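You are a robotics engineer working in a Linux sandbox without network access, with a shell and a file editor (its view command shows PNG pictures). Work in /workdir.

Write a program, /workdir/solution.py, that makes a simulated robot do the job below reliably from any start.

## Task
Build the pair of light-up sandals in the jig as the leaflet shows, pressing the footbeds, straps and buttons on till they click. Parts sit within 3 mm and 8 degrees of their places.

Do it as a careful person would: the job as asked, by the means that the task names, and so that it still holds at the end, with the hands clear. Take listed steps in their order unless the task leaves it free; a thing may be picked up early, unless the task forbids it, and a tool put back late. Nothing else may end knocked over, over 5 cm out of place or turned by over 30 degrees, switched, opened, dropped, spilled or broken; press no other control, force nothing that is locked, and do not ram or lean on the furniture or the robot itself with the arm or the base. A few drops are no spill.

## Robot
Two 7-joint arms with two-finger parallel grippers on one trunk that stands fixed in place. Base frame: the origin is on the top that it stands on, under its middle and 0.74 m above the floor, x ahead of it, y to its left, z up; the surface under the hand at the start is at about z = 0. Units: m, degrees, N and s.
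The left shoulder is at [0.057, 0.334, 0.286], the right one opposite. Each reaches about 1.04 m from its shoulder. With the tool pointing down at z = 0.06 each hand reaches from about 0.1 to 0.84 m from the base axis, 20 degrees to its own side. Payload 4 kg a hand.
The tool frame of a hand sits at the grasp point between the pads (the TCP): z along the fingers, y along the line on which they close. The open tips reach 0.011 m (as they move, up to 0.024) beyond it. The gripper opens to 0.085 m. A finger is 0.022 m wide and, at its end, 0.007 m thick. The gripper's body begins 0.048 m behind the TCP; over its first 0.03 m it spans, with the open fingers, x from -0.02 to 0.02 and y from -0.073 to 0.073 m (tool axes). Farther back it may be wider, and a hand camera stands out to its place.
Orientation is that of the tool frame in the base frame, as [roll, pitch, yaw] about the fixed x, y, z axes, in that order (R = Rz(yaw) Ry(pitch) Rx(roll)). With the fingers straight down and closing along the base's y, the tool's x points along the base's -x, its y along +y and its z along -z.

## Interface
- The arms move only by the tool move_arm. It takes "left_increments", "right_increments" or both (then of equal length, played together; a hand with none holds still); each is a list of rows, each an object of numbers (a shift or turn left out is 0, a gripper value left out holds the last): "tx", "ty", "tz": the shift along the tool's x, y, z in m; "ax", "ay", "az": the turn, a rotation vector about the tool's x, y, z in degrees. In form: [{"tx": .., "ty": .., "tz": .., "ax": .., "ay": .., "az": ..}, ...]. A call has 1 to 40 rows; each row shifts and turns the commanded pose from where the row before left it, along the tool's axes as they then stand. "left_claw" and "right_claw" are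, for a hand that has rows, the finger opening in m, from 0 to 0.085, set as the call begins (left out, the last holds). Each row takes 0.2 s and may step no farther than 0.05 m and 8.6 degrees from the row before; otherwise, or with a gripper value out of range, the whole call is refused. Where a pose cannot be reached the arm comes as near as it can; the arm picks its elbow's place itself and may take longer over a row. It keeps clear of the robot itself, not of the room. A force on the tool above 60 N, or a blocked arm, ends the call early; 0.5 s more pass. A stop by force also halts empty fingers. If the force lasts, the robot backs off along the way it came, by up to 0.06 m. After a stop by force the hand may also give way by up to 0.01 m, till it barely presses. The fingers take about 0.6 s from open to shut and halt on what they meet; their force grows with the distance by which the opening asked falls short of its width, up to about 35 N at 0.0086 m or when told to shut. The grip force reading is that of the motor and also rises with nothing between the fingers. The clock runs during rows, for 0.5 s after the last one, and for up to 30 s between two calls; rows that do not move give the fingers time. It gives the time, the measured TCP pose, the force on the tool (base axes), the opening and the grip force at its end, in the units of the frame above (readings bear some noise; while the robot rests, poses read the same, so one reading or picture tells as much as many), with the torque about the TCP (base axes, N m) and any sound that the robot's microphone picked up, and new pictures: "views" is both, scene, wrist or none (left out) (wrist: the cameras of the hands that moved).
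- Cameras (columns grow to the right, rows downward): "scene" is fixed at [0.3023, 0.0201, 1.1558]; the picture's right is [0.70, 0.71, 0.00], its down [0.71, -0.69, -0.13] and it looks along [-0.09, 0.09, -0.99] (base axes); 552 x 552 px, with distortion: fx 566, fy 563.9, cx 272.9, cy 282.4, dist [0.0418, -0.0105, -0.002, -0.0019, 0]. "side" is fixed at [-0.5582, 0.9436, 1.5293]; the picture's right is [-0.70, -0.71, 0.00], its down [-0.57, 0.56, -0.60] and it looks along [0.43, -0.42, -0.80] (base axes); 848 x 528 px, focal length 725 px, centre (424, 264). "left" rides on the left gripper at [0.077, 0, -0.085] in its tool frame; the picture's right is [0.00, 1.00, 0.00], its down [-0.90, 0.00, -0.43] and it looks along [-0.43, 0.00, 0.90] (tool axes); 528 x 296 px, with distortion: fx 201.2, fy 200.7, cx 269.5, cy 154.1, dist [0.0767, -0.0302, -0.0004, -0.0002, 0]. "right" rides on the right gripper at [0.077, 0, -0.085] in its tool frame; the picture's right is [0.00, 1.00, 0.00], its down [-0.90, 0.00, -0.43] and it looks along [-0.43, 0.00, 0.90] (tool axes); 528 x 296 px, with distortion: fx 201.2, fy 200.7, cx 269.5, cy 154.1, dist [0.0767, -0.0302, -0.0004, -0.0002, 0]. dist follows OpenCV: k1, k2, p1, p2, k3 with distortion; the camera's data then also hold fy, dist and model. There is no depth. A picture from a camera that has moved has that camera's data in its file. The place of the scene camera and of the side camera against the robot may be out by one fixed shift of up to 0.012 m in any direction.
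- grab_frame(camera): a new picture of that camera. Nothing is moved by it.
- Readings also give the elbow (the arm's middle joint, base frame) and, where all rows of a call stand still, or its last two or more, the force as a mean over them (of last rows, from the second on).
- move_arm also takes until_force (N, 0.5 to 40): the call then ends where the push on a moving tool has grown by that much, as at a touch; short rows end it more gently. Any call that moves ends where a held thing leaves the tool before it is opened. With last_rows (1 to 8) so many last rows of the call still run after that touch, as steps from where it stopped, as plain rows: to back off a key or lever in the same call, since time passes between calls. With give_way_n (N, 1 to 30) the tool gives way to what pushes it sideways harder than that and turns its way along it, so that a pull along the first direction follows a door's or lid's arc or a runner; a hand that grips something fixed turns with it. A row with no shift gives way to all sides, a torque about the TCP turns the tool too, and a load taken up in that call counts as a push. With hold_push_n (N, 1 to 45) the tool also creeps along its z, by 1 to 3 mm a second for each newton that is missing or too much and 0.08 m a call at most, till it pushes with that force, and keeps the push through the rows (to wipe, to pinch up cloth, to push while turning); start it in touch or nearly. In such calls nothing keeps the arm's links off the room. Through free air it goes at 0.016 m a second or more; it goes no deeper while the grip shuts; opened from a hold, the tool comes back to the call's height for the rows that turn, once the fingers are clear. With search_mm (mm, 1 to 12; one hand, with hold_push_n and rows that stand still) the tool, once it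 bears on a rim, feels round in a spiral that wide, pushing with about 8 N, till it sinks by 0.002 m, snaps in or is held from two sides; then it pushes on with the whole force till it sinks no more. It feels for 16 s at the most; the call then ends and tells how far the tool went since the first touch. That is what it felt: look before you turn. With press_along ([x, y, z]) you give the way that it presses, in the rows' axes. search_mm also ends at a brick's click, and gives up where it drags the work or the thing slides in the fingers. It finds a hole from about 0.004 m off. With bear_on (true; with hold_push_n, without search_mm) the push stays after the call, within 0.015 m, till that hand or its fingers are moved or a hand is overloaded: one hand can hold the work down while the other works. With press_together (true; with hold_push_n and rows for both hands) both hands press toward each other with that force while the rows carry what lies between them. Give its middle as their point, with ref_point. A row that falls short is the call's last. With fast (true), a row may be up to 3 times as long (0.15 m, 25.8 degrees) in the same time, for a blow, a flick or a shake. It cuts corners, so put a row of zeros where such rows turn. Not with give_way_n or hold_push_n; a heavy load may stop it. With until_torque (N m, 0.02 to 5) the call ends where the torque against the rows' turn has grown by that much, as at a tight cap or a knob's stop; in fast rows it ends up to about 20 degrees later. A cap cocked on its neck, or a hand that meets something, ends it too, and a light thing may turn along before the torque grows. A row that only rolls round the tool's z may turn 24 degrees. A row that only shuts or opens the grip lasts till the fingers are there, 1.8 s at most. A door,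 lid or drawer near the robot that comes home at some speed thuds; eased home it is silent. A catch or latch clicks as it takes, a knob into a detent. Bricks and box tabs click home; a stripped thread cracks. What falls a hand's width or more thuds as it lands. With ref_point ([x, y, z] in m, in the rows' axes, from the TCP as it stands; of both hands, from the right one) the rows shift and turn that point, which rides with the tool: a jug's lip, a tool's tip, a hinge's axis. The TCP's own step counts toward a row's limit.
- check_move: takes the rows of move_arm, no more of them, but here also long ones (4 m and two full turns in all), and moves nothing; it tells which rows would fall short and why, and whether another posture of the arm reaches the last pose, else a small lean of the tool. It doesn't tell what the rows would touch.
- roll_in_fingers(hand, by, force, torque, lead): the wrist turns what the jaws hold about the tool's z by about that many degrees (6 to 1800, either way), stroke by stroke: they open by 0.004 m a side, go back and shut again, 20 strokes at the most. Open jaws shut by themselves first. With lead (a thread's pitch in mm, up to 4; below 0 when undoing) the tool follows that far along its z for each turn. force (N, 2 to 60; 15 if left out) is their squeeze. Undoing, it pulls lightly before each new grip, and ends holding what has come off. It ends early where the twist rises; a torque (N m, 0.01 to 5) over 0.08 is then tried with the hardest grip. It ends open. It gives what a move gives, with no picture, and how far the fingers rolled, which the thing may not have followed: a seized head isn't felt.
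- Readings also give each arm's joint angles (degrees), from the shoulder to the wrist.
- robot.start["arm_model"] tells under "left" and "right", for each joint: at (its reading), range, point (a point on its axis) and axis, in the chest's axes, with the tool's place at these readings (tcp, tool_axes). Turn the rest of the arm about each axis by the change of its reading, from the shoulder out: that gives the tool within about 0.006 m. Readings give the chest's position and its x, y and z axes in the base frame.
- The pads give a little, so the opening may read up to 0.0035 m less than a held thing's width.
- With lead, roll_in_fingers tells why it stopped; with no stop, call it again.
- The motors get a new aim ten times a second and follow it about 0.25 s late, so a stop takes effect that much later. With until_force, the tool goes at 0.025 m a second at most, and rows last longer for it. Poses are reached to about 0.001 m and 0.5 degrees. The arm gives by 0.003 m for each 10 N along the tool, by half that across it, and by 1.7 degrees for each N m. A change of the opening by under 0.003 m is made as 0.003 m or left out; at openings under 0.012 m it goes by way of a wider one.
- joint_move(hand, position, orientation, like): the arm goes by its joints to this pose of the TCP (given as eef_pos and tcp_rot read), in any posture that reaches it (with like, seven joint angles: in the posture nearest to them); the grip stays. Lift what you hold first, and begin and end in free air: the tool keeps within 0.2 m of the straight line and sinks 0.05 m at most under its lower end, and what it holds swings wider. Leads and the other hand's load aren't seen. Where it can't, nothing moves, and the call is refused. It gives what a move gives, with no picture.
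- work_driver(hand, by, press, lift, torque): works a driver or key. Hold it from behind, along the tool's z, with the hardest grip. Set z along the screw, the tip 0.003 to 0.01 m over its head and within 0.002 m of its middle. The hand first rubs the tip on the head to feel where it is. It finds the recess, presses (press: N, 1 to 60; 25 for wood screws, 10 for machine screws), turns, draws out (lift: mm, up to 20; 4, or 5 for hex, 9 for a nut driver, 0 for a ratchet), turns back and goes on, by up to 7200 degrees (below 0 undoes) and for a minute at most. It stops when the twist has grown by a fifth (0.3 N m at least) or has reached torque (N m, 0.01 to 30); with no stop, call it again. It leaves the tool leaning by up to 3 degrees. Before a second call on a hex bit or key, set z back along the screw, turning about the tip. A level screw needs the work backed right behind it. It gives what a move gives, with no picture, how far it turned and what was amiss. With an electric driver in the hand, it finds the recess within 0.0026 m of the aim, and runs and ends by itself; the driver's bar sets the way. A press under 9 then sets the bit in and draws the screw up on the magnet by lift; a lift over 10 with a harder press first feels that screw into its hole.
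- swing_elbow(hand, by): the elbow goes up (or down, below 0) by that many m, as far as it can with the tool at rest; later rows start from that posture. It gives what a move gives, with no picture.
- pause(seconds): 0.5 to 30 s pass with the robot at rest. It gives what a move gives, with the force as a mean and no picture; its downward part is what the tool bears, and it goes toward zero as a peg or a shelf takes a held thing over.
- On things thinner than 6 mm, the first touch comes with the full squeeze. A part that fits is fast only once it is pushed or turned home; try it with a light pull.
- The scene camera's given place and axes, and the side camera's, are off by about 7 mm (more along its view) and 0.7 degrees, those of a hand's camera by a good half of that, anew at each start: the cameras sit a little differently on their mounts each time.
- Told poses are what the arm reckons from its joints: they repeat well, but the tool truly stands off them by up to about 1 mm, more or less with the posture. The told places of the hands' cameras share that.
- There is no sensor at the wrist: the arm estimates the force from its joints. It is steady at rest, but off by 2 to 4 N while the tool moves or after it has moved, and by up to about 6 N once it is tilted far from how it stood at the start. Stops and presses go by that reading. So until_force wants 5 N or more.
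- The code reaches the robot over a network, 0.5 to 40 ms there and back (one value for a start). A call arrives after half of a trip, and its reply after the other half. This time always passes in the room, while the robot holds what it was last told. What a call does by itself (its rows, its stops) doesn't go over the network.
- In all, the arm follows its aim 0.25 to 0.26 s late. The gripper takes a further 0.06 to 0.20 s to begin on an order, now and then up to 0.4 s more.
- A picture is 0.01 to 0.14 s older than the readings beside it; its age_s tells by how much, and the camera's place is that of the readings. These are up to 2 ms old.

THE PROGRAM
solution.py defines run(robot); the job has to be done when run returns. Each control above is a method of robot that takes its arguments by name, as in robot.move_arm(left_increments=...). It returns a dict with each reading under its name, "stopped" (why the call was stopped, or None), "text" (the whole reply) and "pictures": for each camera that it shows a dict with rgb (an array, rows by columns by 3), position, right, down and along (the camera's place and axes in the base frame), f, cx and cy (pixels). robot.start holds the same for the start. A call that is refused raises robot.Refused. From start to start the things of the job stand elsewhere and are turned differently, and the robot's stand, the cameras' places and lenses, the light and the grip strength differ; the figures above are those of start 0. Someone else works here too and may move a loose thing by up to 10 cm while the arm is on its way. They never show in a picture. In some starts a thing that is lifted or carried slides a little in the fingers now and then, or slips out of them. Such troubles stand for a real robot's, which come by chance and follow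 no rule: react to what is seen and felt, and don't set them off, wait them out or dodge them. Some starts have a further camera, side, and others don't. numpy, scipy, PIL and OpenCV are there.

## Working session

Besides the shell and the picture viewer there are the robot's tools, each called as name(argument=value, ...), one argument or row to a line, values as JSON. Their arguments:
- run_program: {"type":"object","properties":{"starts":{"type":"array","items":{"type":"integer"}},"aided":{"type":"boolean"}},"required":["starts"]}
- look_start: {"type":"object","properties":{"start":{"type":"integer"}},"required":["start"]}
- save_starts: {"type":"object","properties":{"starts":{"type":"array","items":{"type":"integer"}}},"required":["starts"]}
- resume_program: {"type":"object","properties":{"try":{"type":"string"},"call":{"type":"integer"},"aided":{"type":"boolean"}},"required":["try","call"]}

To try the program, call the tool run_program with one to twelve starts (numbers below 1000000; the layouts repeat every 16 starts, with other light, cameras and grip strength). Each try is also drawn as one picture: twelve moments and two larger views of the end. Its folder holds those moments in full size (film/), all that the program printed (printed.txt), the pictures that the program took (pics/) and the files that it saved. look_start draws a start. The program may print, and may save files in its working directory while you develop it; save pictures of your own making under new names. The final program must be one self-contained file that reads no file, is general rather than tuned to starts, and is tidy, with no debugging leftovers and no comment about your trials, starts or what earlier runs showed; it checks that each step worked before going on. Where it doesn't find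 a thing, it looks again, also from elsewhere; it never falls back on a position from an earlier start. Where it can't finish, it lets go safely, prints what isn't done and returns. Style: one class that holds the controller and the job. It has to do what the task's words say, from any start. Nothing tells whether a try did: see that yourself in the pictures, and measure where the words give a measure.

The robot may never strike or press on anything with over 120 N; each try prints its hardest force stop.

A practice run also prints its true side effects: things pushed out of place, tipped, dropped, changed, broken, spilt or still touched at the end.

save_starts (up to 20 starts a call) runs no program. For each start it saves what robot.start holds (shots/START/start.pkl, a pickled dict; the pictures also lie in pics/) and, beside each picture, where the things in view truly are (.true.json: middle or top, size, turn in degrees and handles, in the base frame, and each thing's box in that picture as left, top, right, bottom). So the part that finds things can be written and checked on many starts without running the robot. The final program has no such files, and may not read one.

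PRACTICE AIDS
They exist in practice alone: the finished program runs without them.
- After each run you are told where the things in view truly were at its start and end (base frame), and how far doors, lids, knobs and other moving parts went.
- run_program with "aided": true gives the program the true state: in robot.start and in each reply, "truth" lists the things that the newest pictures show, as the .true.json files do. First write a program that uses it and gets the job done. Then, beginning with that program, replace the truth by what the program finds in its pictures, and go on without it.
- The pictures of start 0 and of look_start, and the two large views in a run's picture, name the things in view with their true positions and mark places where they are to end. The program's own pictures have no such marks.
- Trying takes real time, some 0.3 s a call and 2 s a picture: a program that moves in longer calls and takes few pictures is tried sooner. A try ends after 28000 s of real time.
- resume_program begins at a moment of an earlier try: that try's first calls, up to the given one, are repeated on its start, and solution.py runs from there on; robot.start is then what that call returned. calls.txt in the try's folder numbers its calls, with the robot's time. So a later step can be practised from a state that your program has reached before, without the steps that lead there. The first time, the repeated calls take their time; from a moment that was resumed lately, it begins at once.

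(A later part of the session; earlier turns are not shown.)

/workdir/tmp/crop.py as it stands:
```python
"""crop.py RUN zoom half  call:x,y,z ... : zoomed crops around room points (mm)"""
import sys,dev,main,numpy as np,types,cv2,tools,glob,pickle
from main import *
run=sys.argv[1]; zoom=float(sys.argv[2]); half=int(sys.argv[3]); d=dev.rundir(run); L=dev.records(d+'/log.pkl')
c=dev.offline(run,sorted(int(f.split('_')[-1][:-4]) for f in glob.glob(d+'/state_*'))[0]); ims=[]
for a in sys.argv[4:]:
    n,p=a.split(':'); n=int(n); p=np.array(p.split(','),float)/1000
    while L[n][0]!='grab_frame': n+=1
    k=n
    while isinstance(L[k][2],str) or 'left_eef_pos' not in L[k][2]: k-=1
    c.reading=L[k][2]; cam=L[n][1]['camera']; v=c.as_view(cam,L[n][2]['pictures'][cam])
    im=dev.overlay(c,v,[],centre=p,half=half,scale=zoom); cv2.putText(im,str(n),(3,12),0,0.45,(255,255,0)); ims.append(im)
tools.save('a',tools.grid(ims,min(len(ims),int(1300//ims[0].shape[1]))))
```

View /workdir/tmp/a.png

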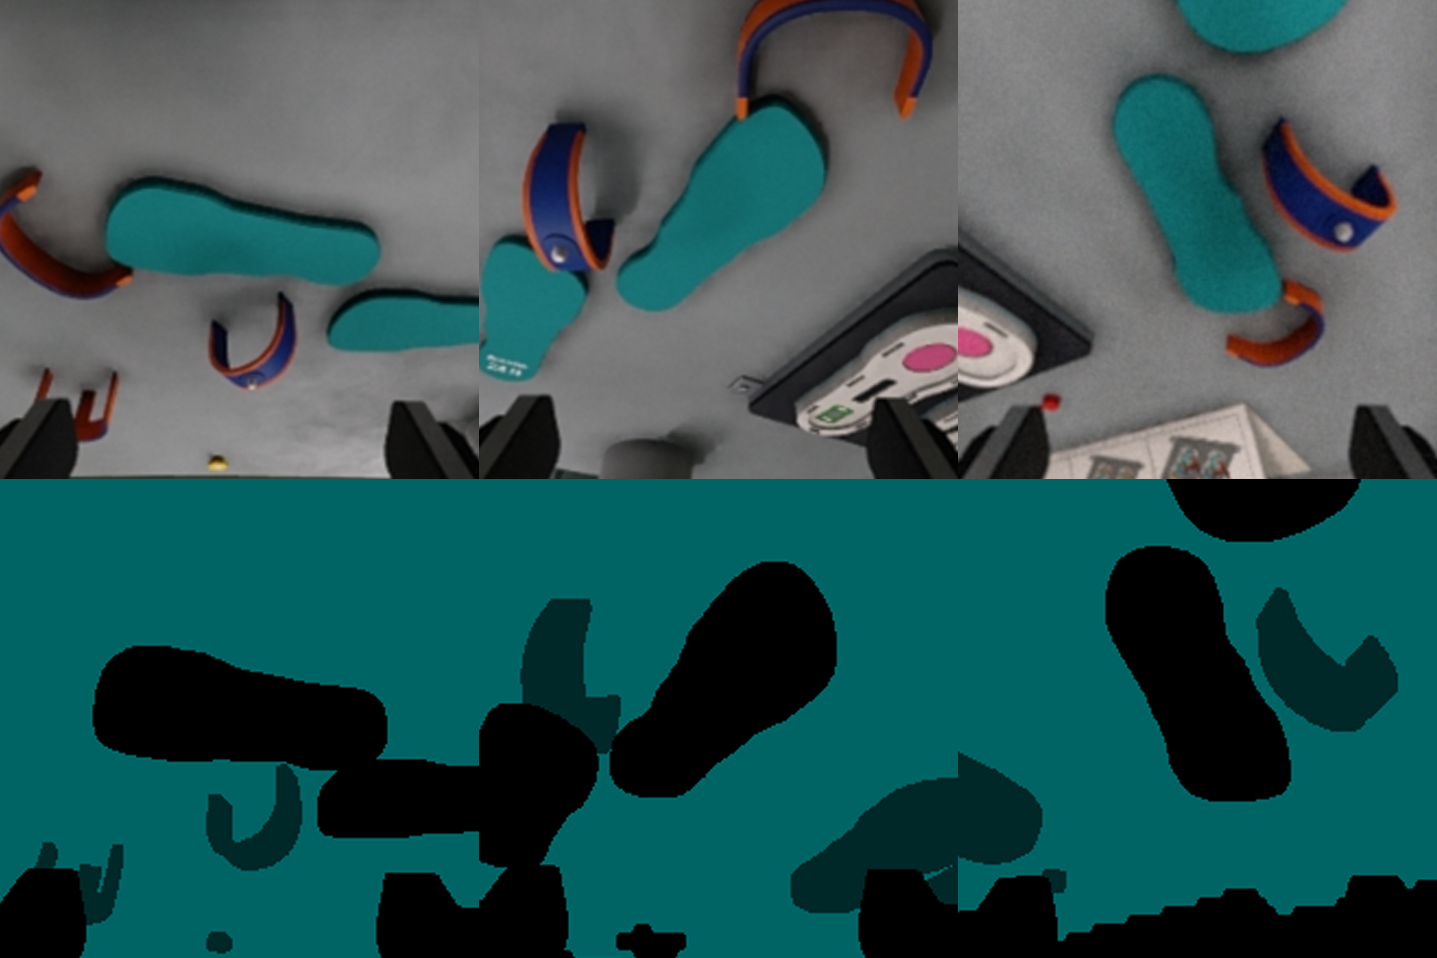

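```bash
cd /workdir; ./py st.py 25_61 490 max=36 | grep -v 'fit see'; ./py st.py 25_61 903 max=14 | grep -v 'fit see';  ./py st.py 25_61 1563 max=12 | grep -v 'fit see'; ./py st.py 25_65 258 max=60 | grep -v 'fit see'
```

```text
arch shank
490 > pick [142.4 -445.4] 139 worth -0.0
496 fit look_closely q0.85 at [140.92 -442.57 -0.] 130.7
500 grasp r z25.6 w37.4 g 28.0
502 > set_aside
507 put_down r z25.1 w37.4 g 27.4 "row 11 (right hand): force; the commanded pose now lies on the row's 
508       TRUE arch shank [336 179   4] yaw -44 tilt 0
510 > pick [335.5 179.1] 135 worth 1.0
516 fit look_closely q0.75 at [335.92 177.31 -0.] 136.8
520 grasp r z28.8 w11.7 g 28.1
523 > place
524 NOTE it slipped out of the fingers
524       TRUE arch shank [402 113   6] yaw -72 tilt 54
525 > search
537 > pick [401.7 112.7] 108 worth 1.0
543 fit look_closely q0.69 at [400. 111.2 0.] 106.7
547 grasp r z28.2 w9.0 g 27.8
547 NOTE the fingers didn't get hold of it
548       TRUE arch shank [402 112   6] yaw 16 tilt 90
549 > search
560 > pick [403.1 107.8] -84 worth 2.0
566 grasp r z24.9 w37.4 g 26.9
568 > set_aside
573 put_down r z23.1 w37.4 g 26.2 "row 11 (right hand): force; the commanded pose now lies on the row's 
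574       TRUE arch shank [341 172   6] yaw 43 tilt 90
576 > pick [335.5 179.0] -45 worth 1.0
585 fit look_closely q0.78 at [342.6 170.58 -0.] -46.9
589 grasp r z28.6 w8.6 g 27.9
589 NOTE the fingers didn't get hold of it
591 > search
602 > pick [338.3 174.2] 123 worth 2.0
609 grasp l z25.9 w37.4 g 25.8
611 > set_aside
616 put_down l z21.8 w37.4 g 26.3 "row 11 (left hand): force; the commanded pose now lies on the row's l
617       TRUE arch shank [320 164   4] yaw -133 tilt 0
619 > pick [305.6 149.3] 45 worth 1.0
toe strap
903 > search+
915 > pick [75.1 118.0] -150 worth 1.0
918 fit look_again q0.57 at [75.19 117.71 -0.] -149.9
918 NOTE it isn't where it was
918 > search
928 > pick [75.2 118.1] -150 worth 1.0
931 fit look_again q0.62 at [74.84 117.76 -0.] -150.0
931 NOTE it isn't where it was
931 > search
941 > pick [75.2 118.1] 31 worth 1.0
944 fit look_again q0.55 at [74.88 117.72 -0.] 29.9
944 NOTE it isn't where it was
944 > search
953 > pick [75.2 118.3] 30 worth 1.0
round button
1563 > pick [374.0 -147.2] -0 worth 0.5
1568 fit look_closely q0.56 at [373.56 -147.98 -0.] 0.0
1572 grasp r z26.2 w15.2 g 27.5
1574 > set_aside
1578 put_down r z25.9 w15.2 g 27.7 "row 11 (right hand): force; the commanded pose now lies on the row's 
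1581 > pick [395.5 178.9] 45 worth 1.0
1586 fit look_closely q0.97 at [395.57 179.11 -0.] 30.0
1590 grasp r z27.1 w15.6 g 27.1
1593 > place
1594 DROP over
1596 NOTE it slipped out of the fingers
light module
258 > pick [266.6 -426.0] 152 worth 0.3
263 fit look_closely q0.77 at [266.15 -424.37 -0.] 152.1
267 grasp l z26.9 w19.9 g 34.3
269 > set_aside
274 put_down l z26.8 w19.9 g 35.0 "row 11 (left hand): force; the commanded pose now lies on the row's l
275       TRUE light module [ 396 -140    4] yaw -45 tilt 0
277 > pick [396.4 -139.2] 135 worth 1.0
283 fit look_closely q0.73 at [396.47 -139.48 -0.] 134.4
287 grasp l z28.9 w19.9 g 35.8
289 rise l z141.4 w9.6 g 0.1 'row 9 (left hand): the held thing left the tool; the commanded pose is now
289 NOTE it slipped out of the fingers
289 > search
289       TRUE light module [ 403 -141   14] yaw -22 tilt 90
300 > pick [404.2 -137.4] -21 worth 2.0
307 grasp l z29.8 w19.9 g 38.3
309 > set_aside
314 put_down l z45.5 w8.9 g 0.0 'row 1 (left hand): the held thing left the tool; the commanded pose is 
314 NOTE it slipped out of the fingers
314       TRUE light module [ 396 -104    4] yaw 114 tilt 0
315 > search
326 > pick [396.1 -104.5] 115 worth 1.0
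331 fit look_closely q0.76 at [397.02 -104.22 -0.] 114.4
335 grasp l z28.0 w19.9 g 35.8
338 > place
339 NOTE it slipped out of the fingers
339 > search+
339       TRUE light module [374 -97   4] yaw 121 tilt 0
360 > pick [373.9 -97.5] -59 worth 1.0
365 fit look_closely q0.76 at [374.84 -97.16 -0.] -58.9
369 grasp l z28.3 w19.9 g 39.4
372 > place
374 DROP low
375       TRUE light module [218  15  26] yaw 115 tilt 34
376 NOTE it slipped out of the fingers
377 > search
389 > press_from_above
391 press_from_above r z62.1 w14.4 g 0.1 "row 8 (right hand): force; the commanded pose now lies on the 
395 > pick [216.2 13.4] 115 worth 2.0
395 NOTE no hand can get at it
395 > search
408 > press_from_above
410 press_from_above r z61.8 w14.9 g 0.1 "row 8 (right hand): force; the commanded pose now lies on the 
414 > pick [215.9 14.2] 114 worth 2.0
414 NOTE no hand can get at it
414 > search
426 > press_from_above
428 press_from_above r z61.7 w15.6 g 0.2 "row 8 (right hand): force; the commanded pose now lies on the 
432 > pick [216.5 14.1] 114 worth 2.0
432 NOTE no hand can get at it
432 > search
446 > press_from_above
448 press_from_above l z61.5 w14.4 g 0.1 "row 8 (left hand): force; the commanded pose now lies on the r
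452 > pick [216.9 14.3] 111 worth 2.0
452 NOTE no hand can get at it
```

```bash
cd /workdir; ./py st.py 25_65 1938 max=34 | grep -v 'fit see' | tail -26; ./py st.py 25_65 64 max=30 | grep -v 'fit see'| tail -22;  ./py st.py 25_47 2574 max=40 | grep -v 'fit see' | tail -30; ./py tmp/crop.py 25_61 3 60 917:75,118,10 924:75,118,10 927:75,118,10 1600:270,0,20 1606:270,0,20 1610:270,0,20
```

```text
1953 > search
1964 > pick [300.4 -55.7] 59 worth 2.0
1970 grasp l z30.4 w10.8 g 23.6
1970 NOTE the fingers didn't get hold of it
1972 > search
1983 > pick [301.1 -52.1] -50 worth 2.0
1983 NOTE no hand can get at it
1984 > search
1994 > pick [290.6 -50.3] -133 worth 2.0
1994 NOTE no hand can get at it
1995 > search
2005 > pick [291.8 -50.6] 138 worth 2.0
2005 NOTE no hand can get at it
2006 > search
2016 > pick [294.1 -53.0] -5 worth 2.0
2023 grasp l z30.9 w10.3 g 23.5
2023 NOTE the fingers didn't get hold of it
2025 > search
2036 > pick [301.6 -51.2] 176 worth 2.0
2043 grasp l z26.9 w15.6 g 36.5
2045 > set_aside
2050 put_down l z22.9 w14.9 g 34.5 "row 11 (left hand): force; the commanded pose now lies on the row's l
2053 > search+
2066 > pick [378.8 -169.4] -173 worth 2.0
2073 grasp l z27.2 w15.1 g 38.5
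2075 > set_aside
78 > search
87 > pick [315. -207.2] 98 worth 2.0
91 pick r z35.7 w72.0 g 0.1 "row 10 (right hand): force; the commanded pose now lies on the row's line,
91 NOTE the fingers didn't get hold of it
91       TRUE right outsole [ 311 -205   17] yaw 91 tilt 177
92 > search
100 > pick [311.1 -204.5] 91 worth 2.0
107 grasp l z24.1 w56.4 g 6.4
109 > set_aside
114 put_down l z96.6 w55.9 g 5.0 "row 11 (left hand): force; the commanded pose now lies on the row's li
115       TRUE right outsole [ 423 -140   87] yaw -87 tilt 95
116       TRUE right outsole [ 422 -143   87] yaw -86 tilt 93
117 > search+
117       TRUE right outsole [ 417 -143   87] yaw -85 tilt 90
118       TRUE right outsole [374   8  24] yaw 178 tilt 0
136 > pick [588.4 -397.8] 165 worth 2.0
136 NOTE no hand can get at it
136 > search++
157 > pick [374.5 8.2] 178 worth 2.0
163 grasp l z48.9 w18.5 g 17.2
165 > set_aside
169 put_down l z33.9 w18.5 g 16.7 "row 11 (left hand): force; the commanded pose now lies on the row's l
2627 > pick [558.0 -170.0] 46 worth 1.0
2632 fit look_closely q0.85 at [556.99 -169.11 0.] 48.6
2636 grasp l z26.7 w20.4 g 36.8
2638 > set_aside
2642 put_down l z26.6 w20.4 g 37.2 "row 11 (left hand): force; the commanded pose now lies on the row's l
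2643       TRUE flower button [ 368 -130    5] yaw 179 tilt 0
2645 > pick [365.2 -129.7] 60 worth 1.0
2651 fit look_closely q1.00 at [366.67 -130.5 0.] 61.2
2655 grasp l z26.6 w20.4 g 36.7
2658 > place
2659 DROP over
2660       TRUE flower button [343 168  24] yaw -54 tilt 56
2661 NOTE it slipped out of the fingers
2661 > search
2672 > pick [340.0 165.5] 166 worth 2.0
2679 grasp l z51.8 w12.1 g 4.2
2679 NOTE the fingers didn't get hold of it
2680       TRUE flower button [338 169  24] yaw -70 tilt 68
2681 > search
2692 > pick [333.4 168.4] -106 worth 2.0
2692 NOTE no hand can get at it
2693 > search
2703 > pick [333.3 168.2] -103 worth 2.0
2703 NOTE no hand can get at it
2704 > search
2714 > pick [333.7 168.3] -108 worth 2.0
2714 NOTE no hand can get at it
2715 > search
2725 > pick [334.0 168.1] 149 worth 2.0
2725 NOTE no hand can get at it
```

View /workdir/tmp/a.png

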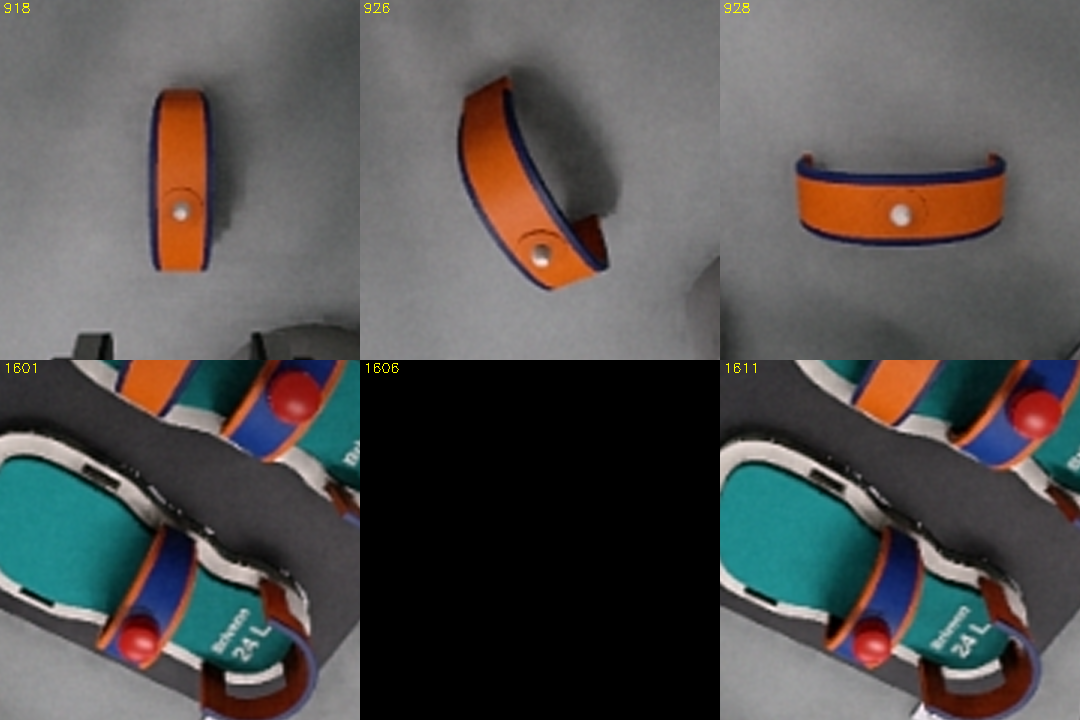

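```bash
cd /workdir; ls; wc -l src/* main.py; cat build.py; cat wrap_normal.py; cat wrap_drop.py
```

```text
__pycache__
build.py
collect.py
dev.py
ed.py
fv.py
harness.py
main.py
old
pics
py
rect.py
rl.py
runs
shots
sim.py
so.py
solution.py
src
st.py
start0
t3.py
t4.py
t6.py
t7.py
t8.py
t9.py
tmp
tools.py
wrap_drop.py
wrap_normal.py
   392 src/1_head.py
    29 src/2_class.py
   276 src/3_motion.py
   203 src/4_vision.py
   441 src/5_find.py
   333 src/6_pick.py
   180 src/7_place.py
     3 src/9_end.py
  1857 main.py
  3714 total
import glob
open('/workdir/main.py','w').write(''.join(open(f).read() for f in sorted(glob.glob('/workdir/src/*.py'))).rstrip()+'\n')
import sys; sys.path.insert(0,'/workdir')
from main import *
import dev
def run(robot):
    dev.go(dev.traced(Cobbler)(dev.Recorder(robot)))
import sys; sys.path.insert(0,'/workdir')
from main import *
import dev,harness
def run(robot):
    dev.go(harness.dropper(dev.traced(Cobbler))(dev.Recorder(robot)))
```

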